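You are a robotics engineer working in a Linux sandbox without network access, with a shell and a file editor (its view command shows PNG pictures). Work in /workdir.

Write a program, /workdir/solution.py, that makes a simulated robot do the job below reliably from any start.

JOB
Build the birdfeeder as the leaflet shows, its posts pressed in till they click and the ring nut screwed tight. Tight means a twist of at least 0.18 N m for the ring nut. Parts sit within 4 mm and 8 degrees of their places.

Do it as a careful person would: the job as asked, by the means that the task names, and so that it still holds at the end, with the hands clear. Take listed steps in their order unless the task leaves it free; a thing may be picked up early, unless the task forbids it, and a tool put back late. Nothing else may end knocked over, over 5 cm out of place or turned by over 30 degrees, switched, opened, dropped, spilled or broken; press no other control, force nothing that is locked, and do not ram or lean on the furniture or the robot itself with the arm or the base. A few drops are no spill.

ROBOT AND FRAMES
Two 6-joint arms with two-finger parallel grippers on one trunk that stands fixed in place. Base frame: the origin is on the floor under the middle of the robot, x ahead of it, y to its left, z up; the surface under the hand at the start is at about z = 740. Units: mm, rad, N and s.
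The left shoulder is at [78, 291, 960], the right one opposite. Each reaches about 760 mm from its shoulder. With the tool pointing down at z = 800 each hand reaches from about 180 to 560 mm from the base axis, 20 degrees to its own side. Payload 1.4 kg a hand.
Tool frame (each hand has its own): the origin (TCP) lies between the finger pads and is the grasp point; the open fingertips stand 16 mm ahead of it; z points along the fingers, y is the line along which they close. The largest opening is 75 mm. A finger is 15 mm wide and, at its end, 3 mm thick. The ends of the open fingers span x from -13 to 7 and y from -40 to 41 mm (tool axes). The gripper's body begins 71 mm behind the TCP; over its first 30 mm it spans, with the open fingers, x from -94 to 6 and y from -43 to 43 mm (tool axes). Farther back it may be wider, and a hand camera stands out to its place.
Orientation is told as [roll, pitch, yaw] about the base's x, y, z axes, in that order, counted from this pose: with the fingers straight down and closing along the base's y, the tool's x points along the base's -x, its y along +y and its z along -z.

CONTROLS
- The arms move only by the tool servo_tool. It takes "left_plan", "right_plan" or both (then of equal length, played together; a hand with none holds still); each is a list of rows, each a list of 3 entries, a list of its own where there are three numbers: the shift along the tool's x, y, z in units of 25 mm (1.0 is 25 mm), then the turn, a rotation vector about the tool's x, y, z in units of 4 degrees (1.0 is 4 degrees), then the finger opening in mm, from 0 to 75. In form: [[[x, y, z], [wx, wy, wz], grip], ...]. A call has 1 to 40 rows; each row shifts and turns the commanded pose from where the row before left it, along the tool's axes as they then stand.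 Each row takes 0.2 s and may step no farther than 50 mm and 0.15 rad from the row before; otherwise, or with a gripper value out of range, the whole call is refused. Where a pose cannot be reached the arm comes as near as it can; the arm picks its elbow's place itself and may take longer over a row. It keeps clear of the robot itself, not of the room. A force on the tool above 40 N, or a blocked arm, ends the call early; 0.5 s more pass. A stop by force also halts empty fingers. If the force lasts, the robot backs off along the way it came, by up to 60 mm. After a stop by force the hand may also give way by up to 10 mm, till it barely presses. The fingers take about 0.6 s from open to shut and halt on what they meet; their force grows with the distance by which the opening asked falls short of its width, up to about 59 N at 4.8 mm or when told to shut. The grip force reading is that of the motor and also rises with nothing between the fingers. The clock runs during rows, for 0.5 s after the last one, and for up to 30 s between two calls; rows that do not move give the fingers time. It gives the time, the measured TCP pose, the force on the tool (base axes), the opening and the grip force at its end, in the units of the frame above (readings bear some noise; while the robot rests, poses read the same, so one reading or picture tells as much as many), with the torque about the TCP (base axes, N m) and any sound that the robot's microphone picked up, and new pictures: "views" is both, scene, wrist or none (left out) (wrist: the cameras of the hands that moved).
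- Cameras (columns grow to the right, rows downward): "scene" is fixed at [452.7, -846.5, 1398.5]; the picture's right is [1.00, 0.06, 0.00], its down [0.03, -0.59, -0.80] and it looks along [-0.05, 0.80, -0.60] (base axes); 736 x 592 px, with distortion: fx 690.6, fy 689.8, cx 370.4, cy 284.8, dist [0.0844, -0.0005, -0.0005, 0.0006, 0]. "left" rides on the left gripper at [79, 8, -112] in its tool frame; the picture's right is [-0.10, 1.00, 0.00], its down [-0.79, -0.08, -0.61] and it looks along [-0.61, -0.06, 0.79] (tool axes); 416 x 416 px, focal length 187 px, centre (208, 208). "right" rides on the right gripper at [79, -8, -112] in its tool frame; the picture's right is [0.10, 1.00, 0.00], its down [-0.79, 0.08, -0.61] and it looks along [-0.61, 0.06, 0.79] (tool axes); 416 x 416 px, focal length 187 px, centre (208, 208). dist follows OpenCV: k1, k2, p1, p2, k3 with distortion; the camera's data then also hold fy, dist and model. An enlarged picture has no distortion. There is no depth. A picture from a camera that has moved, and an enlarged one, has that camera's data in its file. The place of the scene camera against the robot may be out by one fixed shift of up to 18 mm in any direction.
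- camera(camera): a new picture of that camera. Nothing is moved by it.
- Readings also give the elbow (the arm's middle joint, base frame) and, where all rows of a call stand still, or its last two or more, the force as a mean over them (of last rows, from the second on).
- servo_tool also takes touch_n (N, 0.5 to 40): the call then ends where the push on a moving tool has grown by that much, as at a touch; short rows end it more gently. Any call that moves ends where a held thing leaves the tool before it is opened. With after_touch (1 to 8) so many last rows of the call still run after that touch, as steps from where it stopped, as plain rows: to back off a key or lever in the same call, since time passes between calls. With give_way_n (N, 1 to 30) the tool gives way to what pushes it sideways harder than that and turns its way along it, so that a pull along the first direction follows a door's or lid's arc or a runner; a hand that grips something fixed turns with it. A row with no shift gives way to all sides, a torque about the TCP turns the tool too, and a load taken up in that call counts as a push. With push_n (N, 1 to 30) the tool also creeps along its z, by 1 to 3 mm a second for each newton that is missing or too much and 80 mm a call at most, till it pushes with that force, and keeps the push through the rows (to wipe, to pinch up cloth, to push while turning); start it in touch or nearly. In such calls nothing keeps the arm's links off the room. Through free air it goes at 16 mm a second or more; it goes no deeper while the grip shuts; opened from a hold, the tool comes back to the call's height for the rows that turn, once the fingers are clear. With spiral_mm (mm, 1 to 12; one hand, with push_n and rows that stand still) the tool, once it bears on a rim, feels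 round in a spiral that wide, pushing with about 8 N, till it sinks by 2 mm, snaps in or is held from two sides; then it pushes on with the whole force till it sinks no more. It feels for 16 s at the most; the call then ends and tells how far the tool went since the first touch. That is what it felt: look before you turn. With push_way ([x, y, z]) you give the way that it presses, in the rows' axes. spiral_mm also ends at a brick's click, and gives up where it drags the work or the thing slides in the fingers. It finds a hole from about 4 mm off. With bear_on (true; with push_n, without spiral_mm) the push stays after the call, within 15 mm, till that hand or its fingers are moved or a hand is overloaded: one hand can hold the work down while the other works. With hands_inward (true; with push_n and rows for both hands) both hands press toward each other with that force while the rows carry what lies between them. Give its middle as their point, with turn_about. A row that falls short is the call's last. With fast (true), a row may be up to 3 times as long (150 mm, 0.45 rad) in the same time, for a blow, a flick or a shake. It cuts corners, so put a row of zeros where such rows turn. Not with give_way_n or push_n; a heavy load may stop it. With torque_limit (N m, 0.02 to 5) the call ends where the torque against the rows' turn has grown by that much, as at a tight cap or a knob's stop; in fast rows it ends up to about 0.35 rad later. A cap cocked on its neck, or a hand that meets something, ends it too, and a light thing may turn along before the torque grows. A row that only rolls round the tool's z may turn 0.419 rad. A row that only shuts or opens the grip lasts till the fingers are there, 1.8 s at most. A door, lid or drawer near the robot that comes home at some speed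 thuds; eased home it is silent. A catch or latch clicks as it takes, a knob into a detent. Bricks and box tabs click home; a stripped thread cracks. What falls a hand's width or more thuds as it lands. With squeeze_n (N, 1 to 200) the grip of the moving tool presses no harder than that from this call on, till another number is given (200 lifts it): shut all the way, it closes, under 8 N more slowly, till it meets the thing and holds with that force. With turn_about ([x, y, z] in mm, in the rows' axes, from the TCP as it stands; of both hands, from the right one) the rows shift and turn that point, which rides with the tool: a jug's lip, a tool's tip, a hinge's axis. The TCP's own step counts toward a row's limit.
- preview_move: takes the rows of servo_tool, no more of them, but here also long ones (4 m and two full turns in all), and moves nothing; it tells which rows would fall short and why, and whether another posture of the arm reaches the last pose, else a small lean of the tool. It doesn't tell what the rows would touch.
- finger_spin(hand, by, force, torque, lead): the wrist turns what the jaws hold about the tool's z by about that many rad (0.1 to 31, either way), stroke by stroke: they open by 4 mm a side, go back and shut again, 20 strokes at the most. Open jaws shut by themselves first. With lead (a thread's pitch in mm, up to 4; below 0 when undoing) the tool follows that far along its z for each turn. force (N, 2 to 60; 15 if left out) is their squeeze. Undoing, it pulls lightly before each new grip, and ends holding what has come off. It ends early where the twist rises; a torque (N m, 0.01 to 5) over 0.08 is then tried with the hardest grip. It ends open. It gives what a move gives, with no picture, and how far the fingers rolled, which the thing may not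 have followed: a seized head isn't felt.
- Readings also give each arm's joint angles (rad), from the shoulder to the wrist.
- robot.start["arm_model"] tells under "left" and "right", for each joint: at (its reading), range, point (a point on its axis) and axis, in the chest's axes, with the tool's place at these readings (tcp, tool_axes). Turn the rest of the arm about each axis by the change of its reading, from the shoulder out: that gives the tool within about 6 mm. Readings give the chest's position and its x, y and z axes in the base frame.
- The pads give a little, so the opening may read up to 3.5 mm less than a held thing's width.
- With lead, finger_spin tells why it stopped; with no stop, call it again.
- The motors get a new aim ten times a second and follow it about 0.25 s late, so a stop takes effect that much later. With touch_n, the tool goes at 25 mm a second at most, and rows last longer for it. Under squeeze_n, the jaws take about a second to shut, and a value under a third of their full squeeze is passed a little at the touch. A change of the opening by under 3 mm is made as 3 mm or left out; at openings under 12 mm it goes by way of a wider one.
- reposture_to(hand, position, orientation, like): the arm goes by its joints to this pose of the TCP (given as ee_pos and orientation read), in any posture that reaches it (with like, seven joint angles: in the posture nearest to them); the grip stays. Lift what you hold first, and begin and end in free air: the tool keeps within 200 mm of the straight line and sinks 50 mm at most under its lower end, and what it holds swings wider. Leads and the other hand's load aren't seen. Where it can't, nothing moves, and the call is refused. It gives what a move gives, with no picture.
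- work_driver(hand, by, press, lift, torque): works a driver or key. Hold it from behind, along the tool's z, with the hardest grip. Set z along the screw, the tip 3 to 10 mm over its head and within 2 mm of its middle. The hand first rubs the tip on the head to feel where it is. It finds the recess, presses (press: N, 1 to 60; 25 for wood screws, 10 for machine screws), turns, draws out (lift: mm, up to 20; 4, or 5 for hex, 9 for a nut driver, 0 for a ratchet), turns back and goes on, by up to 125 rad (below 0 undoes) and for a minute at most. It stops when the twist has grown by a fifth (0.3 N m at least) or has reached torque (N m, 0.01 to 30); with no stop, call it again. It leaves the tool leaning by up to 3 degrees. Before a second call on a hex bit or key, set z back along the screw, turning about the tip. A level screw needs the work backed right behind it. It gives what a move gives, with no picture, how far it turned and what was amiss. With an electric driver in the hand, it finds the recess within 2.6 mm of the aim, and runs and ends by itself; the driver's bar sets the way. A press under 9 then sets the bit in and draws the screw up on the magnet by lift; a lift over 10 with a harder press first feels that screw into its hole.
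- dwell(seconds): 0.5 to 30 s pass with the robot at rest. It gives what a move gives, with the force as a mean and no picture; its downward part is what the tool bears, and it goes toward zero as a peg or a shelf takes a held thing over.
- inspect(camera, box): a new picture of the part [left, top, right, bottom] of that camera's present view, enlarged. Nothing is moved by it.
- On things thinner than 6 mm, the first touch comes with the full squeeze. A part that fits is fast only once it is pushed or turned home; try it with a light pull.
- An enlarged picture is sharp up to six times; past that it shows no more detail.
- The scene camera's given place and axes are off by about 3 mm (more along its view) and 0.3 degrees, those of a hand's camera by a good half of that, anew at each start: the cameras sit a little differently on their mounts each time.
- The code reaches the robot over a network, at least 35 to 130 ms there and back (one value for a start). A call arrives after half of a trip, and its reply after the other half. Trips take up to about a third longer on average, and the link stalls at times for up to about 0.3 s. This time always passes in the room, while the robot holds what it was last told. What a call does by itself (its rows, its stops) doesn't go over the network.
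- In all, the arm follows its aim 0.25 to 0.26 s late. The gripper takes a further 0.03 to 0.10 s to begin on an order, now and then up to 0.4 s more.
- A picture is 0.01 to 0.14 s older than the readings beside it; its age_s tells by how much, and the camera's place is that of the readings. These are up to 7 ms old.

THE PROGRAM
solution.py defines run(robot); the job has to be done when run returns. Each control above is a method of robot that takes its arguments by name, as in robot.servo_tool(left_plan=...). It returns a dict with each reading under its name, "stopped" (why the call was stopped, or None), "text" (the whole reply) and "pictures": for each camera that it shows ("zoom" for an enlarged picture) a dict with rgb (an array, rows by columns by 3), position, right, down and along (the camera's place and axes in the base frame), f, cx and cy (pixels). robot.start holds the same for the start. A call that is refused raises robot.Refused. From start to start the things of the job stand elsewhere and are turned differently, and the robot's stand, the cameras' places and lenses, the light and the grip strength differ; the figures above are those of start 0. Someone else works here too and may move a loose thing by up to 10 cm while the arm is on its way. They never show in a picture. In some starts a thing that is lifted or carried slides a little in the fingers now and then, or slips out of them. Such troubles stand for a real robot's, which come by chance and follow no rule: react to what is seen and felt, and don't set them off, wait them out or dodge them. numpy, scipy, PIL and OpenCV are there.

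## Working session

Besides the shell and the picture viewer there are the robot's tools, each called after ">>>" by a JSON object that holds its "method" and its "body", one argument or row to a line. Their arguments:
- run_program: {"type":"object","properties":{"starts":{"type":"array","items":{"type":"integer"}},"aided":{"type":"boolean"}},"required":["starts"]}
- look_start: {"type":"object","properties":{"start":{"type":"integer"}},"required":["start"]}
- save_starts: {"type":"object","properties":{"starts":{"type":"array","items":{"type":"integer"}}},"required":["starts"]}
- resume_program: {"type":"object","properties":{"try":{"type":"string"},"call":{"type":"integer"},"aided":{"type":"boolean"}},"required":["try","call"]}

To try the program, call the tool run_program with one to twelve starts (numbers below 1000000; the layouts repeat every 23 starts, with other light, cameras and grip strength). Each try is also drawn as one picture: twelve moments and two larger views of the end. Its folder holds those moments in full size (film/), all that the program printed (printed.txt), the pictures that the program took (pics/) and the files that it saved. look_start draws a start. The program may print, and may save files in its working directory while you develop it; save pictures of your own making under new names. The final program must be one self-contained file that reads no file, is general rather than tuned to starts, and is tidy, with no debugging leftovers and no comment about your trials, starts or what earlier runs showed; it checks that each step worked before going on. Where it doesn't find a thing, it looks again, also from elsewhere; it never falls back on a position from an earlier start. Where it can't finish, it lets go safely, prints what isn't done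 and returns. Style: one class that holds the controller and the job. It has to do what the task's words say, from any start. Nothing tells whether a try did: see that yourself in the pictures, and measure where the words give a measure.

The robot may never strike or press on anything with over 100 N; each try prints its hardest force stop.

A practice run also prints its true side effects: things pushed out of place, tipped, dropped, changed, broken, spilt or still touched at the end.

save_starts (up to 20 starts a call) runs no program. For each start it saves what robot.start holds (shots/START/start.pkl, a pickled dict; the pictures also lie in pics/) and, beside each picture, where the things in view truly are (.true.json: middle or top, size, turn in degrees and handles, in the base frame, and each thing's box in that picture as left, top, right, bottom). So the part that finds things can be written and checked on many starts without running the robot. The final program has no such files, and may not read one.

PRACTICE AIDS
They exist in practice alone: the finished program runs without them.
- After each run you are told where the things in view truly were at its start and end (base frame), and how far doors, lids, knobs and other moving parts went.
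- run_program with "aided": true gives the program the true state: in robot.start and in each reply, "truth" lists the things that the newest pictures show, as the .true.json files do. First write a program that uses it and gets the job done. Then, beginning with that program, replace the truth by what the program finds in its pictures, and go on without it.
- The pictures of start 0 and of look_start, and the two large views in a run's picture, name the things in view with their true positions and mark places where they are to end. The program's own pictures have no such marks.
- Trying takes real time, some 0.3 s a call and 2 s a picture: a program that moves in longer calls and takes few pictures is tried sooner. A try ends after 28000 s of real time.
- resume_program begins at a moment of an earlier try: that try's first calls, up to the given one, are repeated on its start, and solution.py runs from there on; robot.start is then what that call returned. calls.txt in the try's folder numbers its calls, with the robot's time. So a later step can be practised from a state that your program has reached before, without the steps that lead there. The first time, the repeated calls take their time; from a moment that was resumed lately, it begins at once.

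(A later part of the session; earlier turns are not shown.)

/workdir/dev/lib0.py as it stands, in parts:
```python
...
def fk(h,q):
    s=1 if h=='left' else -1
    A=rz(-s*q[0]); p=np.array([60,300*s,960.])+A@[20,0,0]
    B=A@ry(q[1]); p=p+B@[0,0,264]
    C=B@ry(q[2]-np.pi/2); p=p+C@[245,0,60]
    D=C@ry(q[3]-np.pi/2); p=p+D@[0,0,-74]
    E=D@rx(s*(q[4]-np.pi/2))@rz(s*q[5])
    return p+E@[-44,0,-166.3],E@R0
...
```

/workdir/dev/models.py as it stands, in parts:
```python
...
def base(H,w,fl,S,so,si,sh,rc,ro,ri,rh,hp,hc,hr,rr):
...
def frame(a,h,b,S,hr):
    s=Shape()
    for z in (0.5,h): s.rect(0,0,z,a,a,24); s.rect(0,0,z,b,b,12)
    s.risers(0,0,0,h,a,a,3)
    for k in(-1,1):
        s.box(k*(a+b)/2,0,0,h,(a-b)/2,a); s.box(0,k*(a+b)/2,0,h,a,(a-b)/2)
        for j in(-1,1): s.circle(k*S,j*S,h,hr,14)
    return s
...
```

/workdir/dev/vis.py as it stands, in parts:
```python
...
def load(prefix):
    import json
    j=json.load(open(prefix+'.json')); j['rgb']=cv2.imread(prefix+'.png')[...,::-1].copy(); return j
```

View /tmp/m.png

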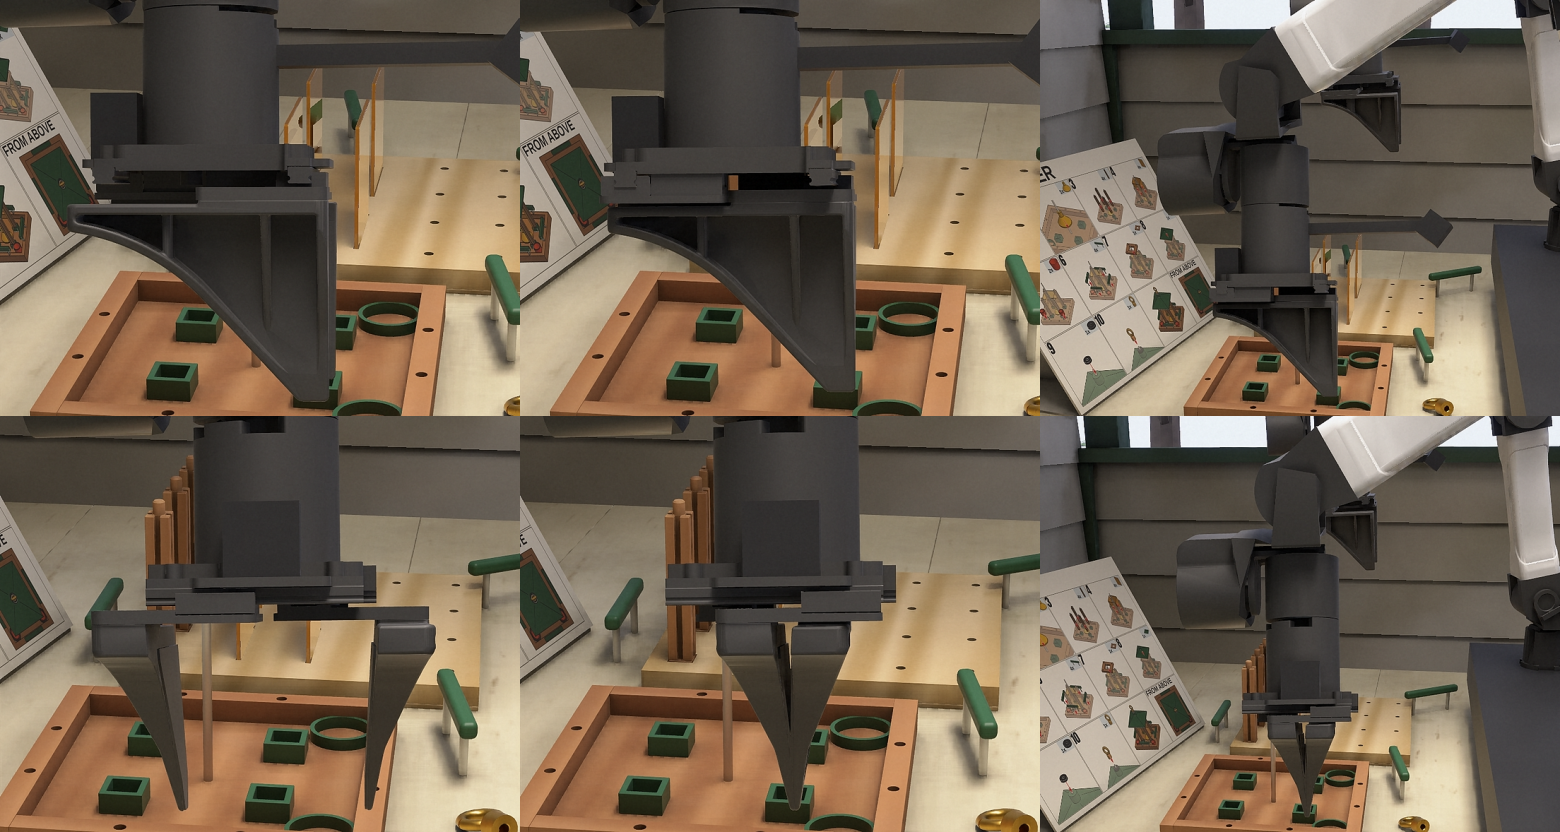

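```bash
mkdir -p /workdir/src; cd /workdir/src; cat > a_geom.py <<'E'
"""Builds the birdfeeder with two soft arms, guided by the cameras on the hands.

Poses are 4 x 4 matrices (or stacks of them) in mm. A part's own frame has its origin in the
middle of its foot and its z pointing up, as the part stands in the finished feeder.
"""
from itertools import product
from types import SimpleNamespace as Record

import cv2
import numpy as np
from numpy import cos, pi, radians, sin
from numpy.linalg import inv, norm
from scipy.optimize import least_squares
from scipy.sparse.csgraph import dijkstra
from scipy.spatial.transform import Rotation

TABLE = 740.0
SIDE = {'left': 1, 'right': -1}
OTHER = {'left': 'right', 'right': 'left'}


# ---------------------------------------------------------------- poses

def shift(x=0.0, y=0.0, z=0.0):
    x, y, z = np.broadcast_arrays(x, y, z)
    out = np.tile(np.eye(4), x.shape + (1, 1))
    out[..., :3, 3] = np.stack([x, y, z], -1)
    return out


def about(axis, angle):
    out = np.tile(np.eye(4), np.shape(angle) + (1, 1))
    i, j = (axis + 1) % 3, (axis + 2) % 3
    out[..., i, i] = out[..., j, j] = cos(angle)
    out[..., j, i], out[..., i, j] = sin(angle), -sin(angle)
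    return out


def pose(position=(0, 0, 0), rotvec=(0, 0, 0)):
    out = np.eye(4)
    out[:3, :3], out[:3, 3] = cv2.Rodrigues(np.array(rotvec, float))[0], position
    return out


def turn_of(frame):
    return Rotation.from_matrix(frame[..., :3, :3]).as_rotvec()


def carry(frame, points):
    return np.asarray(points, float) @ frame[..., :3, :3].swapaxes(-1, -2) + (
        frame[..., None, :3, 3] if frame.ndim > 2 else frame[:3, 3])


def nudged(frame, step, pivot):
    """The frame shifted by step[:3] and turned about the pivot by step[3:], in the outer axes."""
    return pose(pivot + step[:3], step[3:]) @ shift(*-pivot) @ frame


def gap(start, end):
    """The step that nudges one frame, about its origin, onto the other."""
    return np.r_[end[:3, 3] - start[:3, 3], turn_of(end @ inv(start))]


def yaw_of(frame):
    return np.arctan2(frame[1, 0], frame[0, 0])


def unit(vectors):
    return vectors / np.maximum(norm(vectors, axis=-1, keepdims=True), 1e-9)


def pointing(yaw, tilt):
    """The tool with its fingers swung up from straight down by tilt, toward the heading yaw."""
    return about(2, yaw) @ about(1, pi - tilt)


# ---------------------------------------------------------------- arms

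LOW = np.array([-2.583, -1.536, 0.4, -1.536, 0.035, -2.059])
HIGH = np.array([3.019, 2.059, 3.054, 1.536, 3.107, 2.059])
WRIST = np.array([-44, 0, -166.3])
UPPER_ARM, FOREARM, FOREARM_ANGLE = 264, np.hypot(245, 60), np.arctan2(60, 245)
LEVERS = np.array([650, 650, 480, 280, 210, 150])


def links(hand, joints):
    """Frames of the upper arm, forearm, wrist and tool."""
    side, q = SIDE[hand], np.moveaxis(joints, -1, 0)
    upper = shift(60, 300 * side, 960) @ about(2, -side * q[0]) @ shift(20) @ about(1, q[1])
    fore = upper @ shift(z=UPPER_ARM) @ about(1, q[2] - pi / 2)
    wrist = fore @ shift(245, 0, 60) @ about(1, q[3] - pi / 2)
    tool = (wrist @ shift(z=-74) @ about(0, side * (q[4] - pi / 2)) @ about(2, side * q[5])
            @ about(1, pi) @ shift(*-WRIST))
    return upper, fore, wrist, tool


def joints_for(hand, tool):
    """Joint angles for tool poses; the elbow comes out straight where they are too far off."""
    side = SIDE[hand]
    x, y, z = np.moveaxis((tool @ shift(*WRIST))[..., :3, 3] - (60, 300 * side, 960), -1, 0)
    heading = np.arctan2(y, x)
    m = about(2, -heading) @ tool @ about(1, pi)
    pitch = np.arctan2(m[..., 0, 2], m[..., 2, 2])
    out, up = np.hypot(x, y) - 20 + 74 * sin(pitch), z + 74 * cos(pitch)
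    bend = np.arccos(np.clip((out ** 2 + up ** 2 - UPPER_ARM ** 2 - FOREARM ** 2)
                             / (2 * UPPER_ARM * FOREARM), -1, 1))
    shoulder = np.arctan2(out, up) - np.arctan2(FOREARM * sin(bend), UPPER_ARM + FOREARM * cos(bend))
    elbow = bend + FOREARM_ANGLE
    return np.stack([-side * heading, shoulder, elbow, pitch + pi - shoulder - elbow,
                     pi / 2 - side * np.arcsin(np.clip(m[..., 1, 2], -1, 1)),
                     side * np.arctan2(m[..., 1, 0], m[..., 1, 1])], -1)


def leeway(joints):
    return np.minimum(joints - LOW, HIGH - joints).min(-1)


def bending(hand, joints, terms):
    """How far the joints truly stand from their readings: an offset each, and sag under weight."""
    upper, fore, wrist, tool = links(hand, joints)
    middles = [upper @ (0, 0, 132, 1), fore @ (122, 0, 30, 1), wrist @ (20, 0, -50, 1),
               tool @ (-44, 0, -96, 1)]
    weights, out = (13.7, 9.8, 4.4, 8.8), np.zeros_like(joints) + terms[:6]
    for k, link in enumerate((upper, fore, wrist)):
        lever = sum(w * (middle - link[..., 3]) for w, middle in zip(weights[k:], middles[k:]))
        torque = (lever[..., 0] * link[..., 1, 1] - lever[..., 1] * link[..., 0, 1]) / 1000
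        out[..., k + 1] += terms[6 + k] * torque
    return radians(out)


def balls_along(start, end, radius, margin, pitch):
    """Rows of x, y, z, radius and the distance that the ball is to keep from things."""
    count = int(np.ceil(norm(np.subtract(end, start)) / pitch)) + 1
    return np.c_[np.linspace(start, end, count), np.tile((radius, margin), (count, 1))]


FINGER = np.vstack([
    balls_along((back + r, r, z), (7 - r, r, z), r, margin, max(5, 1.5 * r))
    for z, back, r, margin in ((14.5, -7, 1.5, 3), (10, -11, 2, 3), (4, -16, 2.7, 3),
                               (-3, -22, 3.4, 4), (-11, -29, 4.3, 4), (-20, -37, 6, 5),
                               (-31, -48, 8.5, 6), (-44, -66, 11, 7), (-55, -92, 11.5, 7))])
PALM = np.vstack([balls_along((-85, y, -74), (-5, y, -74), 13, 8, 16) for y in (-34, -17, 0, 17, 34)]
                 + [balls_along((-44, 0, -105), (-44, 0, -165), 31, 10, 20),
                    balls_along((-80, 0, -100), (-80, 0, -100), 18, 10, 20),
                    balls_along((-10, 0, -122), (70, 0, -122), 9, 8, 10)])
ARM = (balls_along((0, 0, 110), (0, 0, 264), 45, 20, 50),
       np.vstack([balls_along((0, 0, 0), (60, 0, 60), 48, 20, 45),
                  balls_along((100, 0, 60), (245, 0, 60), 38, 20, 36)]),
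       np.vstack([balls_along((45, 0, -74), (75, 0, -74), 42, 15, 30),
                  balls_along((0, 0, 0), (30, 0, -35), 38, 15, 30)]))


def hand_balls(hand, opening):
    finger = FINGER + (0, opening / 2, 0, 0, 0)
    return np.vstack([finger, finger * (1, -1, 1, 1, 1), PALM, [(86, 8 * SIDE[hand], -121, 19, 8)]])


def placed_balls(frames, balls):
    rest = np.broadcast_to(balls[:, 3:], frames.shape[:-2] + balls[:, 3:].shape)
    return np.concatenate([carry(frames, balls[:, :3]), rest], -1)


def arm_balls(hand, joints, tool_balls):
    return np.concatenate([placed_balls(frames, balls) for frames, balls
                           in zip(links(hand, joints), ARM + (tool_balls,))], -2)


E
cat > b_models.py <<'E'
# ---------------------------------------------------------------- shapes

SIGNS = (-1, 1)
CORNERS = list(product(SIGNS, SIGNS))


def line(start, end, count, radius=0.0):
    """Samples (point, direction, radius) of a sharp edge or, given a radius, of a round bar."""
    start, end = np.array(start, float), np.array(end, float)
    return [('edges', (*point, *unit(end - start), radius))
            for point in np.linspace(start, end, count + 2)[1:-1]]


def circle(x, y, z, r, count):
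    return [('edges', (x + r * cos(a), y + r * sin(a), z, -sin(a), cos(a), 0, 0))
            for a in np.arange(count) * 2 * pi / count]


def square(x, y, z, half, count):
    return sum((line((x - half, y + k * half, z), (x + half, y + k * half, z), count)
                + line((x + k * half, y - half, z), (x + k * half, y + half, z), count)
                for k in SIGNS), [])


def risers(x, y, foot, top, half_x, half_y, count):
    return sum((line((x + i * half_x, y + j * half_y, foot), (x + i * half_x, y + j * half_y, top), count)
                for i, j in CORNERS), [])


def block(x, y, foot, top, half_x, half_y):
    return [('blocks', (x, y, (foot + top) / 2, half_x, half_y, (top - foot) / 2))]


def lathe(x, y, foot, top, foot_r, top_r, count=0):
    """A solid of revolution, with so many samples on each side of its outline."""
    slope = (top_r - foot_r) / (top - foot)
    return [('lathes', (x, y, foot, top, foot_r, slope))] + [
        ('flanks', (x, y, z, foot_r + slope * (z - foot), slope, k))
        for z in np.linspace(foot, top, count + 2)[1:-1] for k in SIGNS]


def shape_of(*pieces):
    """Collects edges for fitting pictures and solids for hiding and for collisions."""
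    rows = sum(pieces, [])
    shape = Record(**{name: np.array([row for kind, row in rows if kind == name], float).reshape(-1, width)
                      for name, width in (('edges', 7), ('flanks', 6), ('blocks', 6), ('lathes', 6))})
    bounds = [(b[:3], b[3:]) for b in shape.blocks]
    for x, y, foot, top, r, slope in shape.lathes:
        r = max(r, r + slope * (top - foot))
        bounds.append((np.array([x, y, (foot + top) / 2]), np.array([r, r, (top - foot) / 2])))
    shape.low = np.min([middle - half for middle, half in bounds], 0)
    shape.high = np.max([middle + half for middle, half in bounds], 0)
    shape.middle = (shape.low + shape.high) / 2
    shape.bounds = bounds
    return shape


def balls_of(shape):
    """Balls that cover the shape, for when it is carried."""
    pitch = np.clip(np.prod(np.sort(shape.high - shape.low)[1:]) ** 0.5 / 7, 9, 24)
    counts = np.ceil((shape.high - shape.low) / pitch).astype(int)
    cell = (shape.high - shape.low) / counts
    points = shape.low + cell * (np.indices(counts).reshape(3, -1).T + 0.5)
    points = points[distance(shape, points) < 0.45 * pitch]
    return np.c_[points, np.tile((0.6 * cell.max(), 5), (len(points), 1))]


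def distance(shape, points):
    """Signed distance from points in the shape's frame to its solids."""
    def outside(parts):
        return norm(np.maximum(parts, 0), axis=-1) + np.minimum(parts.max(-1), 0)

    p = points[:, None]
    x, y, foot, top, r, slope = shape.lathes.T
    wall = (np.hypot(p[..., 0] - x, p[..., 1] - y) - r
            - slope * (np.clip(p[..., 2], foot, top) - foot)) / np.hypot(1, slope)
    ends = np.maximum(foot - p[..., 2], p[..., 2] - top)
    return np.c_[outside(np.abs(p - shape.blocks[:, :3]) - shape.blocks[:, 3:]),
                 outside(np.stack([wall, ends], -1))].min(1)


FLOOR, RIM, SOCKET_TOP, RING_TOP, ROD_TOP = 8.5, 24.0, 21.9, 16.1, 222.0
POST_SHOULDER, POST_TOP, PANE_TOP = 125.7, 136.0, 108.0


def base_shape():
    pieces = [square(0, 0, RIM, 115, 36), square(0, 0, RIM, 99, 30), square(0, 0, 0.8, 115, 12),
              risers(0, 0, 0, RIM, 115, 115, 4), block(0, 0, 0, FLOOR, 115, 115),
              lathe(0, 0, FLOOR, ROD_TOP, 2.95, 2.95, 30)]
    for k in SIGNS:
        pieces += [block(107 * k, 0, 0, RIM, 8, 115), block(0, 107 * k, 0, RIM, 115, 8),
                   circle(79 * k, -79, RING_TOP, 21.4, 24), circle(79 * k, -79, RING_TOP, 18.4, 24),
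                   circle(79 * k, -79, FLOOR, 21.4, 12), lathe(79 * k, -79, FLOOR, RING_TOP, 21.4, 21.4)]
    for i, j in CORNERS:
        x, y = 45 * i, 45 * j
        pieces += [square(x, y, SOCKET_TOP, 13.4, 7), square(x, y, SOCKET_TOP, 9.4, 5),
                   square(x, y, FLOOR, 13.4, 4), risers(x, y, FLOOR, SOCKET_TOP, 13.4, 13.4, 3),
                   block(x, y, 0, SOCKET_TOP, 13.4, 13.4),
                   circle(35 * i, 107 * j, RIM, 3.3, 8), circle(107 * j, 35 * i, RIM, 3.3, 8)]
    return shape_of(*pieces)


def post_shape(half=8.9, groove=2.16):
    pieces = [risers(0, 0, 1, POST_SHOULDER, half, half, 24), square(0, 0, 0, half, 5),
              risers(0, 0, 15, POST_SHOULDER, groove, half, 14),
              risers(0, 0, 15, POST_SHOULDER, half, groove, 14), block(0, 0, 0, POST_SHOULDER, half, half),
              lathe(0, 0, POST_SHOULDER, POST_TOP, 5, 5, 3), circle(0, 0, POST_TOP, 4.5, 16)]
    for i, j in CORNERS:
        corner = (i * half, j * half, POST_SHOULDER)
        pieces += [line((i * groove, j * half, POST_SHOULDER), corner, 3),
                   line((i * half, j * groove, POST_SHOULDER), corner, 3)]
    return shape_of(*pieces)


def pane_shape(half=39.5, thick=1.45):
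    return shape_of(block(0, 0, 0, PANE_TOP, half, thick), risers(0, 0, 0, PANE_TOP, half, thick, 22),
                    *(line((-half, k * thick, z), (half, k * thick, z), 18)
                      for k in SIGNS for z in (0, PANE_TOP)))


def perch_shape(half=52, thick=6, edge=3.0, bar=37, leg=3.0):
    core = thick - edge
    pieces = [block(0, 0, bar - thick, bar + thick, half - edge, core),
              block(0, 0, bar - core, bar + core, half - edge, thick),
              block(0, 0, bar - core, bar + core, half, core)]
    for i, j in CORNERS:
        x, y, z = i * (half - edge), i * core, bar + j * core
        pieces += [line((edge - half, y, z), (half - edge, y, z), 22, edge),
                   line((x, -core, z), (x, core, z), 2, edge),
                   line((x, j * core, bar - core), (x, j * core, bar + core), 2, edge)]
    for k in SIGNS:
        pieces += [lathe(35 * k, 0, 0, bar - thick, leg, leg, 9), circle(35 * k, 0, 0, leg, 10)]
    return shape_of(*pieces)


def frame_shape(outer=59, inner=30.1, top=12):
    middle, half = (outer + inner) / 2, (outer - inner) / 2
    return shape_of(risers(0, 0, 0, top, outer, outer, 3),
                    *(square(0, 0, z, outer, 24) + square(0, 0, z, inner, 12) for z in (0.3, top)),
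                    *(block(k * middle, 0, 0, top, half, outer) + block(0, k * middle, 0, top, outer, half)
                      for k in SIGNS),
                    *(circle(45 * i, 45 * j, top, 5.5, 14) for i, j in CORNERS))


def roof_shape(half=85, eaves=4.5, knob=14.5, neck=45, top=66):
    steps = [(z, half + (knob - half) * (z - eaves) / (neck - eaves)) for z in (eaves, 17, 30)]
    return shape_of(square(0, 0, 0.3, half, 30), square(0, 0, eaves, half, 30),
                    *(block(0, 0, 0, z, a, a) for z, a in steps), lathe(0, 0, eaves, neck, half, knob),
                    lathe(0, 0, neck, top, knob, knob, 8), circle(0, 0, top, knob, 30),
                    circle(0, 0, top, 3.5, 16), circle(0, 0, neck, knob, 12))


def nut_shape(barrel=10, length=16, eye=26.5, ring=11.3, wire=3.3):
    pieces = [lathe(0, 0, 0, length, barrel, barrel, 7), circle(0, 0, 0, barrel, 28),
              circle(0, 0, length, barrel, 28), circle(0, 0, 0, 3, 10)]
    for a in np.arange(32) * pi / 16:
        x, z = ring * cos(a), eye + ring * sin(a)
        pieces += [[('edges', (x, 0, z, -sin(a), 0, cos(a), wire))]]
    for a in np.arange(12) * pi / 6:
        z = eye + ring * sin(a)
        pieces += [block(ring * cos(a), 0, z - 2, z + 2, 2, wire - 0.5)]
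    return shape_of(*pieces)


def rack_shape(near=-230, far=25, half=135, top=18):
    corners = [(near, -half), (far, -half), (far, half), (near, half)]
    return shape_of(block((near + far) / 2, 0, 0, top, (far - near) / 2, half),
                    *(line((*corners[k - 1], z), (*corners[k], z), 30) for k in range(4) for z in (0.5, top)))


SHAPES = {
    'base': base_shape(), 'rack': rack_shape(), 'post': post_shape(), 'pane': pane_shape(),
    'perch': perch_shape(), 'frame': frame_shape(), 'roof': roof_shape(), 'nut': nut_shape(),
    'cone': shape_of(circle(0, 0, 0, 30, 40), circle(0, 0, 2.85, 30, 40), circle(0, 0, 42, 9, 24),
                     circle(0, 0, 42, 3.66, 16), lathe(0, 0, 0, 2.85, 30, 30),
                     lathe(0, 0, 2.85, 26, 30, 9, 10), lathe(0, 0, 26, 42, 9, 9, 8)),
    'cup': shape_of(circle(0, 0, 25.7, 20, 40), circle(0, 0, 26, 18.2, 30), circle(0, 0, 0, 16.8, 30),
                    lathe(0, 0, 0, 25.7, 16.8, 20, 8)),
    'washer': shape_of(circle(0, 0, 5, 13, 40), circle(0, 0, 0, 13, 40), circle(0, 0, 5, 3.54, 20),
                       lathe(0, 0, 0, 5, 13, 13, 2)),
    'chest': shape_of(block(10, 0, 850, 920, 115, 400), block(0, 0, 0, 850, 70, 70)),
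}
RACK_PLACES = {'post': [shift(0, y, 4) for y in (105, 35, -35, -105)],
               'pane': [shift(x, y, 4) @ about(2, pi / 2) for x in (-109, -57) for y in (62, -62)]}


E
cat > /tmp/feas.py <<'E'
import sys,json,glob,time
exec(open('/workdir/src/a_geom.py').read()); exec(open('/workdir/src/b_models.py').read())
sys.path.insert(0,'/workdir/dev'); import kin
q=np.array([0.483, 0.178, 1.546, 1.417, 1.567, 0.478])
for h in SIDE:
    T=links(h,q+[0,0,0,0,.3,0])[3]; print(T[:3,3],kin.fk(h,q+[0,0,0,0,.3,0])[0],np.abs(T[:3,:3]-kin.fk(h,q+[0,0,0,0,.3,0])[1]).max(),joints_for(h,T))
print(np.abs(pointing(.3,.5)[:3,:3]-kin.tool(.3,.5)).max(), len(FINGER),len(PALM),[len(a) for a in ARM],{k:len(balls_of(s)) for k,s in SHAPES.items()})
print(bending('left',q,np.r_[np.zeros(6),1,1,1])*57.3)
E
python3 /tmp/feas.py
```

```text
[ 320.72984803  196.21779521 1002.74880821] [ 320.72984803  196.21779521 1002.74880821] 1.1102230246251565e-16 [0.483 0.178 1.546 1.417 1.867 0.478]
[ 320.72984803 -196.21779521 1002.74880821] [ 320.72984803 -196.21779521 1002.74880821] 1.1102230246251565e-16 [0.483 0.178 1.546 1.417 1.867 0.478]
1.1102230246251565e-16 45 44 [5, 9, 5] {'base': 136, 'rack': 132, 'post': 64, 'pane': 54, 'perch': 68, 'frame': 40, 'roof': 92, 'nut': 38, 'cone': 105, 'cup': 67, 'washer': 9, 'chest': 2532}
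[0.         6.02808893 4.63267048 0.08888949 0.         0.        ]
```

```bash
cd /workdir; ls -la src; python3 /tmp/feas.py | tail -3
```

```text
total 28
drwxr-xr-x 2 agent agent 4096 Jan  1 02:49 .
drwxr-xr-x 8 agent agent 4096 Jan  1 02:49 ..
-rw-r--r-- 1 agent agent 6853 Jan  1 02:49 a_geom.py
-rw-r--r-- 1 agent agent 9269 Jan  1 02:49 b_models.py
[ 320.72984803 -196.21779521 1002.74880821] [ 320.72984803 -196.21779521 1002.74880821] 1.1102230246251565e-16 [0.483 0.178 1.546 1.417 1.867 0.478]
1.1102230246251565e-16 45 44 [5, 9, 5] {'base': 136, 'rack': 132, 'post': 64, 'pane': 54, 'perch': 68, 'frame': 40, 'roof': 92, 'nut': 38, 'cone': 105, 'cup': 67, 'washer': 9, 'chest': 2532}
[0.         6.02808893 4.63267048 0.08888949 0.         0.        ]
```

```bash
cd /workdir/src; python3 - <<'E'
s=open('a_geom.py').read()
i=s.index('def balls_along')
s=s[:i]+'''def balls_along(start, end, radius, pitch):
    """Rows of x, y, z and radius."""
    count = int(np.ceil(norm(np.subtract(end, start)) / pitch)) + 1
    return np.c_[np.linspace(start, end, count), np.full(count, radius)]


FINGER = np.vstack([
    balls_along((back + r, r, z), (7 - r, r, z), r, max(5, 1.5 * r))
    for z, back, r in ((14.5, -7, 1.5), (10, -11, 2), (4, -16, 2.7), (-3, -22, 3.4), (-11, -29, 4.3),
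                       (-20, -37, 6), (-31, -48, 8.5), (-44, -66, 11), (-55, -94, 12))])
PALM = np.vstack([balls_along((-85, y, -74), (-5, y, -74), 14, 16) for y in (-34, -17, 0, 17, 34)]
                 + [balls_along((-44, 0, -105), (-44, 0, -165), 33, 20),
                    balls_along((-80, 0, -100), (-80, 0, -100), 20, 20),
                    balls_along((-10, 0, -122), (70, 0, -122), 11, 10)])
ARM = (balls_along((0, 0, 110), (0, 0, 264), 55, 50),
       np.vstack([balls_along((0, 0, 0), (60, 0, 60), 58, 45), balls_along((100, 0, 60), (245, 0, 60), 46, 36)]),
       np.vstack([balls_along((45, 0, -74), (75, 0, -74), 48, 30), balls_along((0, 0, 0), (30, 0, -35), 44, 30)]))


def hand_balls(hand, opening):
    finger = FINGER + (0, opening / 2, 0, 0)
    return np.vstack([finger, finger * (1, -1, 1, 1), PALM, [(86, 8 * SIDE[hand], -121, 21)]])


def placed_balls(frames, balls):
    radii = np.broadcast_to(balls[:, 3:], frames.shape[:-2] + (len(balls), 1))
    return np.concatenate([carry(frames, balls[:, :3]), radii], -1)


def arm_balls(hand, joints, tool_balls):
    return np.concatenate([placed_balls(frames, balls) for frames, balls
                           in zip(links(hand, joints), ARM + (tool_balls,))], -2)


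'''
open('a_geom.py','w').write(s)
s=open('b_models.py').read()
s=s.replace("np.tile((0.6 * cell.max(), 5), (len(points), 1))","np.full(len(points), 0.6 * cell.max())").replace("    shape.bounds = bounds\n","")
open('b_models.py','w').write(s)
E
cat > d_plan.py <<'E'
# ---------------------------------------------------------------- planning

PAD = np.array(list(product(np.linspace(-6, 7, 14), np.linspace(-6, 16, 23))))
ROUND = radians(np.arange(0, 360, 15))
TILTS = radians([-25, -12, 0, 12, 24, 35, 45, 55, 65, 78, 90])


def pinch(point, headings, width, depth, cost=0.0):
    """Ways to close the fingers on a point of a part, along level lines with these headings."""
    return [Record(point=np.array(point, float), across=np.array([cos(a), sin(a), 0]), width=width,
                   depth=depth, cost=cost) for a in headings]


def kind_of(pinches, turns, squeeze, entry=0.0, drop=0.0):
    """How a part is held; the turns that leave it alike; how high above its seat it meets its
    guide, and how far it may slide down that guide by itself."""
    return Record(pinches=sum(pinches, []), turns=about(2, np.array(turns)), squeeze=squeeze,
                  entry=entry, drop=drop)


QUARTERS, HALVES, ACROSS = ROUND[::6], ROUND[::12], ROUND[6::12]
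SEAT = Record(cone=FLOOR, post=FLOOR, pane=FLOOR + 15, cup=FLOOR, perch=FLOOR, frame=FLOOR + POST_SHOULDER,
              roof=FLOOR + POST_SHOULDER + 12, washer=FLOOR + POST_SHOULDER + 78,
              nut=FLOOR + POST_SHOULDER + 83)
KINDS = {
    'cone': kind_of([pinch((0, 0, 34.5), ROUND, 18, 7)], ROUND, 200, ROD_TOP - SEAT.cone, 130),
    'post': kind_of([pinch((0, 0, 112), QUARTERS, 18, 13), pinch((0, 0, 131.3), ROUND, 10, 4.6, 3)],
                    QUARTERS, 200, SOCKET_TOP - SEAT.post),
    'pane': kind_of([pinch((x, 0, 96), ACROSS, 3, 12, abs(x) / 20) for x in (-28, -14, 0, 14, 28)],
                    HALVES, 200, FLOOR + POST_TOP - SEAT.pane, 50),
    'cup': kind_of([pinch((0, 0, 20), ROUND, 40, 6)], ROUND, 12, RING_TOP - SEAT.cup),
    'perch': kind_of([pinch((x, 0, 37), ACROSS, 12, 8, abs(x) / 20) for x in (-40, -20, 0, 20, 40)],
                     HALVES, 200, RIM - SEAT.perch),
    'frame': kind_of([pinch((44.5 * cos(a) - x * sin(a), 44.5 * sin(a) + x * cos(a), 6), HALVES + a, 29, 5,
                            abs(x) / 10) for a in QUARTERS for x in (-14, 0, 14)],
                     QUARTERS, 200, ROD_TOP - SEAT.frame),
    'roof': kind_of([pinch((0, 0, 56.5), ROUND, 29, 9)], QUARTERS, 200, ROD_TOP - SEAT.roof),
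    'washer': kind_of([pinch((0, 0, 2.5), ROUND, 26, 2.5)], ROUND, 200, ROD_TOP - SEAT.washer),
}


def seats(kind):
    """Where the parts of a kind belong, in the base's frame."""
    places = {'post': [about(2, a) @ shift(45, 45) for a in QUARTERS],
              'pane': [about(2, a) @ shift(0, 45) for a in QUARTERS],
              'perch': [about(2, a) @ shift(0, 107) for a in QUARTERS],
              'cup': [shift(79 * k, -79) for k in SIGNS]}.get(kind, [np.eye(4)])
    return [place @ shift(z=getattr(SEAT, kind)) for place in places]


def grips_on(kind, where, floor):
    """Tool poses for taking a part that lies at where, with the fingertips kept above the floor."""
    tools, widths, costs = [], [], []
    for way in KINDS[kind].pinches:
        point, across = carry(where, way.point), where[:3, :3] @ way.across
        if abs(across[2]) > 0.13:
            continue
        depth = min(way.depth, point[2] - floor - 0.8)
        level = about(2, np.arctan2(-across[0], across[1])) @ about(0, np.arcsin(across[2]))
        frames = about(1, pi - TILTS)
        ahead, up = (frames[:, k, (0, 2)] @ PAD.T for k in (0, 2))
        lowest = up.min(1)
        touching = up <= lowest[:, None] + depth + way.depth
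        middle = (ahead * touching).sum(1) / touching.sum(1)
        tools += list(shift(*point) @ level @ shift(-middle, 0, -lowest - depth) @ frames)
        widths += [way.width] * len(TILTS)
        costs += list(way.cost + np.abs(TILTS - 0.15) * 2)
    return np.array(tools).reshape(-1, 4, 4), np.array(widths), np.array(costs)


def clearance(balls, obstacles, enough=30.0):
    """For each set of balls, how near it comes to the table or to a (shape, pose) obstacle."""
    points, radii = balls[..., :3].reshape(-1, 3), balls[..., 3].ravel()
    room = np.minimum(points[:, 2] - radii - TABLE + np.where(radii < 5, 10, 0), enough)
    for shape, where in obstacles:
        reach = np.abs(where[:3, :3]) @ (shape.high - shape.low) / 2 + enough
        near = np.arange(len(points))
        for axis, middle in zip((1, 0, 2), carry(where, shape.middle)[[1, 0, 2]]):
            near = near[np.abs(points[near, axis] - middle) < reach[axis] + radii[near]]
        if len(near):
            room[near] = np.minimum(room[near], distance(shape, carry(inv(where), points[near])) - radii[near])
    return room.reshape(balls.shape[:-1]).min(-1)


def merit(hand, tools, openings, obstacles, enough=7.0):
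    """How well the arm can stand at tool poses: up to enough, and -inf where it can't."""
    rows = np.c_[tools.reshape(-1, 16), np.broadcast_to(openings, tools.shape[:-2]).ravel()]
    joints = joints_for(hand, tools.reshape(-1, 4, 4))
    spare, out = leeway(joints), np.full(len(rows), -np.inf)
    usable = np.flatnonzero(spare > 0.09)
    _, first, same = np.unique(np.round(rows[usable] @ np.sqrt(np.arange(2, 19)), 5),
                               return_index=True, return_inverse=True)
    first = usable[first]
    for opening in np.unique(rows[first, 16]):
        chosen = first[rows[first, 16] == opening]
        for part in np.array_split(chosen, len(chosen) // 300 + 1):
            out[part] = clearance(arm_balls(hand, joints[part], hand_balls(hand, opening)), obstacles, enough)
    out[usable] = out[first][same]
    out = np.where(out > 1, out - 16 * np.maximum(0.3 - spare, 0), -np.inf)
    return out.reshape(tools.shape[:-2])


def pick_options(hand, kind, where, floor, obstacles, lift):
    """Grips (the tool in the part's frame) that the arm can reach and lift, with their merits."""
    tools, widths, costs = grips_on(kind, where, floor)
    openings = np.minimum(widths + 12, 75)
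    value = merit(hand, tools, openings, obstacles + [(SHAPES[kind], where)], 4) + 3
    for height in np.linspace(0, lift, 4):
        good = np.isfinite(value)
        value[good] = np.minimum(value[good], merit(hand, shift(z=height) @ tools[good], openings[good], obstacles))
    good = np.isfinite(value)
    return inv(where) @ tools[good], widths[good], (value - costs)[good]


def place_options(hand, grips, widths, goals, obstacles, hover, drop):
    """For each grip and goal, the merit of coming down from hover, and the height to let go at."""
    tools = goals[None] @ grips[:, None]
    openings = np.broadcast_to(widths[:, None] + 7.0, tools.shape[:2])
    value = np.full(tools.shape[:2], np.inf)
    best, release = -value, np.zeros_like(value)
    heights = np.linspace(hover, 0, int(hover // 14) + 2)
    for height in heights:
        good = value > -np.inf
        value[good] = np.minimum(value[good], merit(hand, shift(z=height) @ tools[good], openings[good], obstacles))
        if height <= drop:
            better = value - height / 10 > best
            best[better], release[better] = value[better] - height / 10, height
    return best, release


E
cat > /workdir/dev/off.py <<'E'
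import sys,json,glob,time,pickle
for f in sorted(glob.glob('/workdir/src/[a-d]_*.py')): exec(compile(open(f).read(),f,'exec'))
np.set_printoptions(precision=2,suppress=True,linewidth=170)
def truth(k):
    T={}
    for f in sorted(glob.glob(f'/workdir/shots/{k}/pics/*.true.json')):
        for t in json.load(open(f))['things']: T[(t['name'],tuple(t['centre']))]=t
    return from_truth(T.values())
def from_truth(L):
    W=[]
    for t in L:
        kind=t['name'].split()[-1]; x,y,_=t['centre']; a=radians(t['yaw'])
        if kind=='post':
            rack=shift(x,y,TABLE)@about(2,a+pi/2)@shift(0,-105); W.append(('rack',rack))
            for kk in RACK_PLACES: W+=[(kk,rack@p) for p in RACK_PLACES[kk]]
        elif kind!='pane' and kind in SHAPES: W.append((kind,shift(x,y,TABLE)@about(2,a)))
    return W
def ty(T):
    z=T[:3,2]; y=T[:3,1]; yaw=np.arctan2(-y[0],y[1]); return '%d/%d'%(np.degrees(yaw),np.degrees(np.arctan2(z[0]*cos(yaw)+z[1]*sin(yaw),-z[2])))
E
cat > /tmp/feas.py <<'E'
exec(open('/workdir/dev/off.py').read())
for k in map(int,sys.argv[1:]):
    W=truth(k); base=[w for n,w in W if n=='base'][0]; t0=time.time(); print('start',k,base[:2,3])
    for kind,K in KINDS.items():
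        S=[base@s for s in seats(kind)]; idx=[i for i,w in enumerate(W) if w[0]==kind]; out=[]
        while idx:
            M={}
            for i in idx:
              obs=[(SHAPES[n],w) for j,(n,w) in enumerate(W) if j!=i]+[(SHAPES['chest'],np.eye(4))]
              for h in SIDE:
                G,wd,v=pick_options(h,kind,W[i][1],W[i][1][2,3],obs,45)
                M[i,-1,h]=(v.max() if len(v) else -np.inf,'')
                for s,seat in enumerate(S):
                    if not len(G): continue
                    b,rel=place_options(h,G,wd,seat@K.turns,obs,K.entry+14,K.drop); tot=b+v[:,None]
                    g,t=np.unravel_index(tot.argmax(),tot.shape)
                    M[i,s,h]=(tot.max(),'%s %s>%s w%d %.0f+%.0f'%(h[0],ty(W[i][1]@G[g]),ty(seat@K.turns[t]@G[g]),wd[g],v[g],b[g,t])+(' rel%d'%rel[g,t] if rel[g,t] else ''))
            best=[max([(v[0],key) for key,v in M.items() if key[1]==s]+[(-np.inf,(idx[0],s,''))]) for s in range(len(S))]
            ok=[b for b in best if np.isfinite(b[0])]
            if ok: v,key=min(ok); out.append(M[key][1])
            else: key=(idx[0],0,''); out.append('NONE(%d,%d pick %s)>(%d,%d)'%(*W[idx[0]][1][:2,3],''.join(h[0] for h in SIDE if np.isfinite(M[idx[0],-1,h][0])),*(S[0]-base)[:2,3]))
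            W[key[0]]=(kind,S.pop(key[1])); idx.remove(key[0])
        print('  ',kind,' | '.join(out))
    print('   %.0fs'%(time.time()-t0))
E
(python3 /tmp/feas.py 0 1 2 3 4 5 > /tmp/o1 & python3 /tmp/feas.py 6 7 8 9 10 11 >/tmp/o2; wait); cat /tmp/o1 /tmp/o2
```

```text
start 0 [435. 100.]
   cone l 15/-24>90/-24 w18 6+0 rel53
   post l -91/54>-90/54 w18 5+7 | r -1/35>90/35 w18 6+7 | r -1/35>0/35 w18 6+7 | r -1/35>0/35 w18 6+7
   pane l -91/54>-90/54 w3 5+6 rel13 | l -91/54>0/54 w3 5+6 rel13 | r 89/45>90/45 w3 5+6 rel13 | r 89/45>0/45 w3 4+6 rel13
   cup l -93/45>-45/45 w40 6+1 | l -50/45>44/45 w40 6+-0
   perch l -146/24>0/24 w12 6+7 | l -43/24>-90/24 w12 6+7 | r 75/45>89/45 w12 4+7 | NONE(654,-365 pick )>(0,-107)
   frame l 10/-11>90/-11 w29 6+4
   roof l -2/24>-15/24 w29 6+7
   washer l -122/11>-29/11 w26 7+3
   4s
start 1 [513.  71.]
   cone l -78/54>-87/54 w18 5+-1 rel80
   post l -45/65>-57/65 w10 1+7 | r 0/54>-12/54 w18 5+7 | r 0/45>78/45 w18 6+7 | r 0/35>-12/35 w18 6+7
   pane r 90/45>78/45 w3 4+4 rel27 | r 90/65>78/65 w3 4+6 rel13 | l -90/65>-12/65 w3 4+4 rel27 | NONE(523,-307 pick r)>(-9,-44)
   cup l 63/54>-56/55 w40 5+2 | l -98/55>32/54 w40 5+2
   perch r 77/55>78/54 w12 3+7 | r 6/24>77/24 w12 6+7 | r 49/24>-12/24 w12 6+7 | NONE(651,-195 pick )>(22,104)
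   frame l -22/45>-12/45 w29 4+6
   roof l -2/35>-12/35 w29 6+7
   washer l -40/24>-12/24 w26 6+3
   3s
start 2 [464. 138.]
   cone l 116/-24>94/-24 w18 6+-1 rel53
   post l 0/35>-101/35 w18 5+5 | l 0/54>-11/54 w18 5+7 | r 0/45>78/45 w18 6+7 | r 0/35>-11/35 w18 6+7
   pane l -90/65>-11/65 w3 4+6 rel13 | r 90/65>78/65 w3 4+6 rel13 | l -90/54>-11/54 w3 5+6 rel13 | r 90/54>79/55 w3 5+6 rel13
   cup NONE(233,116 pick lr)>(62,-92) | NONE(408,349 pick l)>(92,62)
   perch r 49/54>78/54 w12 3+6 | r 42/24>79/24 w12 6+7 | l -34/24>-11/24 w12 6+7 | NONE(665,-298 pick )>(-20,-105)
   frame l 81/-11>79/-11 w29 6+4
   roof l -27/24>-26/24 w29 6+7
   washer l -108/24>-56/24 w26 6+3
   3s
start 3 [440.   4.]
   cone l -74/54>-92/55 w18 5+-1 rel80
   post l 0/78>-92/78 w18 3+6 | r 0/35>-2/35 w18 6+7 | r 0/11>-2/12 w18 7+7 | r 0/11>87/12 w18 7+7
   pane l -90/54>-2/54 w3 5+6 rel13 | r -90/45>87/45 w3 5+6 rel13 | r -90/35>-2/35 w3 5+4 rel27 | r 90/54>87/54 w3 5+6 rel13
   cup l 45/54>-47/54 w40 5+2 | NONE(609,-74 pick lr)>(81,76)
   perch r -40/35>87/35 w12 6+5 | r 17/35>-2/35 w12 5+7 | r 0/35>-2/35 w12 5+7 | NONE(627,-221 pick )>(-106,3)
   frame l 95/45>-92/45 w29 3+6
   roof l -25/35>-2/35 w29 6+7
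   washer l -43/24>-17/24 w26 6+3
   3s
start 4 [453. 140.]
   cone l -103/-24>96/-24 w18 6+0 rel53
   post r 0/54>97/54 w18 5+7 | l 0/35>-83/35 w18 6+7 | r 0/45>6/45 w18 6+7 | r 0/35>6/35 w18 6+7
   pane l -90/54>-83/54 w3 5+6 rel13 | l -90/54>6/54 w3 5+6 rel13 | r 90/54>97/54 w3 5+6 rel13 | r 90/54>6/54 w3 5+6 rel13
   cup r 55/45>52/45 w40 6+1 | l -86/45>-38/45 w40 3+1
   perch l -87/24>6/24 w12 6+7 | r 130/24>97/24 w12 6+7 | r -20/24>6/24 w12 6+7 | l -116/24>-83/24 w12 6+7
   frame l -46/-11>97/-11 w29 6+4
   roof l -20/35>-38/35 w29 6+7
   washer l -12/11>-23/11 w26 7+3
   4s
start 5 [430.  62.]
   cone l -61/54>-85/54 w18 5+-1 rel80
   post l -91/65>-85/65 w18 5+7 | r -1/35>4/35 w18 6+7 | r -1/35>4/35 w18 6+7 | r -1/35>95/35 w18 6+7
   pane l -91/54>-85/54 w3 5+6 rel13 | l -91/54>4/54 w3 5+6 rel13 | l -91/65>-85/65 w3 4+4 rel27 | r 89/45>4/45 w3 4+4 rel27
   cup NONE(643,-36 pick r)>(85,-71) | NONE(463,251 pick l)>(71,85)
   perch l 27/24>4/24 w12 6+7 | l -78/45>-85/45 w12 4+7 | r -5/24>95/24 w12 6+7 | NONE(629,-185 pick )>(9,-106)
   frame l 90/45>-85/45 w29 4+6
   roof l -18/45>20/45 w29 6+7
   washer l -71/24>-24/24 w26 6+3
   3s
start 6 [479. -10.]
   cone r 14/54>-14/54 w18 5+-1 rel80
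   post l 0/78>-89/78 w18 3+7 | r 0/35>0/35 w18 6+7 | r 0/35>0/35 w18 6+7 | r 0/35>90/35 w18 6+7
   pane l -90/65>-89/65 w3 4+6 rel13 | l -90/65>-89/65 w3 5+4 rel27 | r -90/45>0/45 w3 5+6 rel13 | r -90/45>0/45 w3 5+6 rel13
   cup NONE(554,166 pick l)>(80,-77) | NONE(244,68 pick lr)>(77,80)
   perch r 58/54>90/54 w12 4+3 | r -13/35>0/35 w12 5+7 | r -62/45>90/45 w12 6+5 | NONE(658,-347 pick )>(1,-106)
   frame l 90/45>0/45 w29 4+6
   roof l -29/35>-44/35 w29 6+7
   washer r -10/24>30/24 w26 6+3
   3s
start 7 [350.  23.]
   cone l 95/-24>74/-24 w18 6+1 rel53
   post r 1/11>89/11 w18 7+6 | r -88/35>89/35 w18 6+7 | r 1/11>-1/11 w18 7+7 | r 1/11>89/11 w18 7+7
   pane l -88/54>-91/54 w3 5+6 rel13 | l -88/54>-1/54 w3 5+6 rel13 | r -88/45>88/45 w3 5+6 rel13 | r -88/45>-1/45 w3 5+6 rel13
   cup l -95/45>-46/45 w40 6+-1 | r -42/45>44/45 w40 6+1
   perch r -81/24>-1/24 w12 6+7 | l -124/24>-91/24 w12 6+7 | r -88/24>-1/24 w12 6+7 | r -72/45>89/45 w12 6+5
   frame l -47/45>-91/45 w29 4+6
   roof l -6/24>-16/24 w29 6+7
   washer l 28/11>-75/12 w26 7+3
   4s
start 8 [450.  31.]
   cone l -6/54>-98/54 w18 5+-1 rel80
   post l -2/78>-98/78 w18 3+5 | r -2/35>82/35 w18 6+7 | r -2/35>-8/35 w18 6+7 | r -2/35>-8/35 w18 6+7
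   pane l -92/65>-98/65 w3 4+6 rel13 | l -92/65>-8/65 w3 4+4 rel27 | r -92/35>81/35 w3 5+4 rel27 | r -92/35>-8/35 w3 3+4 rel27
   cup l -82/45>36/45 w40 6+1 | l 31/54>-53/54 w40 5+2
   perch r -79/45>82/45 w12 6+5 | l -114/24>-8/24 w12 6+7 | r 61/24>82/24 w12 6+7 | r 86/24>-8/24 w12 6+7
   frame l -9/-11>82/-11 w29 6+5
   roof l -64/35>-7/35 w29 6+7
   washer l 16/24>-37/24 w26 6+3
   4s
start 9 [418. -60.]
   cone r -60/-24>-80/-24 w18 6+-1 rel53
   post r -90/35>85/35 w18 6+7 | r 0/11>-5/11 w18 7+6 | r 0/11>-5/11 w18 7+7 | r 0/11>84/11 w18 7+7
   pane r -90/35>-5/35 w3 5+4 rel27 | r -90/35>84/35 w3 5+4 rel27 | r 90/35>-5/35 w3 5+4 rel27 | r 90/35>84/35 w3 5+4 rel27
   cup l 17/54>-50/54 w40 5+2 | NONE(286,180 pick lr)>(85,71)
   perch r 40/24>-5/24 w12 6+7 | r 93/24>84/24 w12 6+7 | r 57/24>85/24 w12 6+7 | r -21/45>-5/45 w12 4+7
   frame r 78/45>84/45 w29 4+6
   roof l -67/35>-20/35 w29 6+7
   washer r 61/24>40/24 w26 6+3
   4s
start 10 [364.  47.]
   cone l -135/-24>73/-24 w18 6+-0 rel53
   post l -90/65>-92/65 w18 5+7 | r 0/35>-2/35 w18 6+7 | r 0/11>-2/12 w18 7+7 | r 0/11>88/12 w18 7+7
   pane l -90/54>-92/54 w3 5+6 rel13 | l -90/65>-2/65 w3 4+6 rel13 | r 90/24>88/24 w3 6+3 rel40 | r 90/24>-2/24 w3 6+3 rel40
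   cup l -17/45>-47/45 w40 6+-1 | r 58/54>43/55 w40 5+2
   perch l -97/24>-2/24 w12 6+7 | r 2/24>-2/24 w12 6+7 | r 80/24>88/24 w12 6+7 | r 39/45>88/45 w12 6+5
   frame l 35/45>-2/45 w29 4+6
   roof l -11/35>-31/35 w29 6+7
   washer l 84/11>-31/11 w26 7+3
   4s
start 11 [415.   9.]
   cone r -1/54>76/55 w18 5+-1 rel80
   post l 0/65>-89/65 w18 5+7 | r -89/35>91/35 w18 6+7 | r -89/11>1/11 w18 7+7 | r 0/11>91/11 w18 7+7
   pane l -89/54>-89/54 w3 5+6 rel13 | l -89/54>0/54 w3 5+6 rel13 | r -89/45>90/45 w3 5+6 rel13 | r -89/45>0/45 w3 5+6 rel13
   cup l -32/45>-44/45 w40 6+1 | r 70/54>45/54 w40 5+2
   perch l -79/24>-89/24 w12 6+7 | r -79/24>91/24 w12 6+7 | r 36/24>1/24 w12 6+7 | r 92/24>0/24 w12 6+7
   frame l -61/45>1/45 w29 3+6
   roof l -64/35>-44/35 w29 6+7
   washer r 101/24>16/24 w26 6+3
   4s
```

```bash
cat > /tmp/f2.py <<'E'
exec(open('/workdir/dev/off.py').read())
K=KINDS['cup']
wall=[p for a in ROUND for p in pinch((19*cos(a),19*sin(a),21),HALVES+a,2,5)]
outer=K.pinches
rng=np.random.default_rng(0)
cases=[(464,138,79),(440,4,178),(430,62,95),(479,-10,91),(418,-60,175),(513,71,90),(513,71,180),(513,71,0),(453,140,0),(350,23,90),(418,-60,0),(418,-60,90)]
for x,y,a in cases:
    base=shift(x,y,TABLE)@about(2,radians(a))
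    obs=[(SHAPES['base'],base),(SHAPES['chest'],np.eye(4))]+[(SHAPES[k],base@s) for k in('post','pane') for s in seats(k)]
    for s in seats('cup'):
        out=[]
        for nm,P in (('outer',outer),('wall',wall)):
            K.pinches=P
            T,wd,c=grips_on('cup',np.eye(4),0)
            tilt=np.degrees(np.arccos(-T[:,2,2])); keep=tilt<56
            for h in SIDE:
                b,rel=place_options(h,T[keep],wd[keep],(base@s)[None],obs,22,0); b=b[:,0]
                if np.isfinite(b).any(): out.append('%s %s n%d %s %.0f'%(nm,h[0],np.isfinite(b).sum(),ty(base@s@T[keep][b.argmax()]),b.max()))
        print((x,y,a),(base@s-base)[:2,3].round(),' | '.join(out))
E
python3 /tmp/f2.py
```

```text
(464, 138, 79) [ 62. -93.] wall l n14 -131/-24 7 | wall r n26 64/54 7
(464, 138, 79) [93. 62.] wall l n27 79/-11 7
(440, 4, 178) [82. 76.] wall l n33 -92/54 7
(440, 4, 178) [-76.  82.] outer l n2 -47/55 2 | wall l n60 -17/45 7 | wall r n36 -17/45 7
(430, 62, 95) [ 86. -72.] wall l n5 19/45 1 | wall r n29 80/54 7
(430, 62, 95) [72. 86.] wall l n39 -99/45 7
(479, -10, 91) [ 80. -78.] wall r n28 76/54 7
(479, -10, 91) [78. 80.] wall l n29 -104/45 7
(418, -60, 175) [86. 72.] wall l n30 -95/55 7 | wall r n7 99/45 1
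(418, -60, 175) [-72.  86.] outer l n2 -50/54 2 | wall l n61 -19/45 7 | wall r n41 -19/45 7
(513, 71, 90) [ 79. -79.] wall r n16 75/54 7
(513, 71, 90) [79. 79.] wall l n22 90/-11 7
(513, 71, 180) [79. 79.] wall l n22 90/-11 7
(513, 71, 180) [-79.  79.] outer l n2 -45/54 2 | wall l n60 -14/45 7 | wall r n21 -14/45 7
(513, 71, 0) [-79. -79.] outer l n2 45/45 1 | outer r n2 45/54 2 | wall l n39 -14/54 7 | wall r n59 90/54 7
(513, 71, 0) [ 79. -79.] wall r n16 74/54 7
(453, 140, 0) [-79. -79.] outer l n2 45/45 1 | outer r n2 45/54 2 | wall l n48 -90/-11 7 | wall r n61 90/54 7
(453, 140, 0) [ 79. -79.] wall l n12 -119/-24 6 | wall r n20 74/54 7
(350, 23, 90) [ 79. -79.] wall l n17 -135/-24 5 | wall r n43 0/0 7
(350, 23, 90) [79. 79.] wall l n45 -105/45 7 | wall r n5 -14/45 1
(418, -60, 0) [-79. -79.] outer r n2 45/45 1 | wall l n32 -14/54 7 | wall r n59 90/54 7
(418, -60, 0) [ 79. -79.] wall r n39 74/54 7
(418, -60, 90) [ 79. -79.] wall r n39 75/54 7
(418, -60, 90) [79. 79.] wall l n33 -105/45 7 | wall r n8 135/-24 5
```

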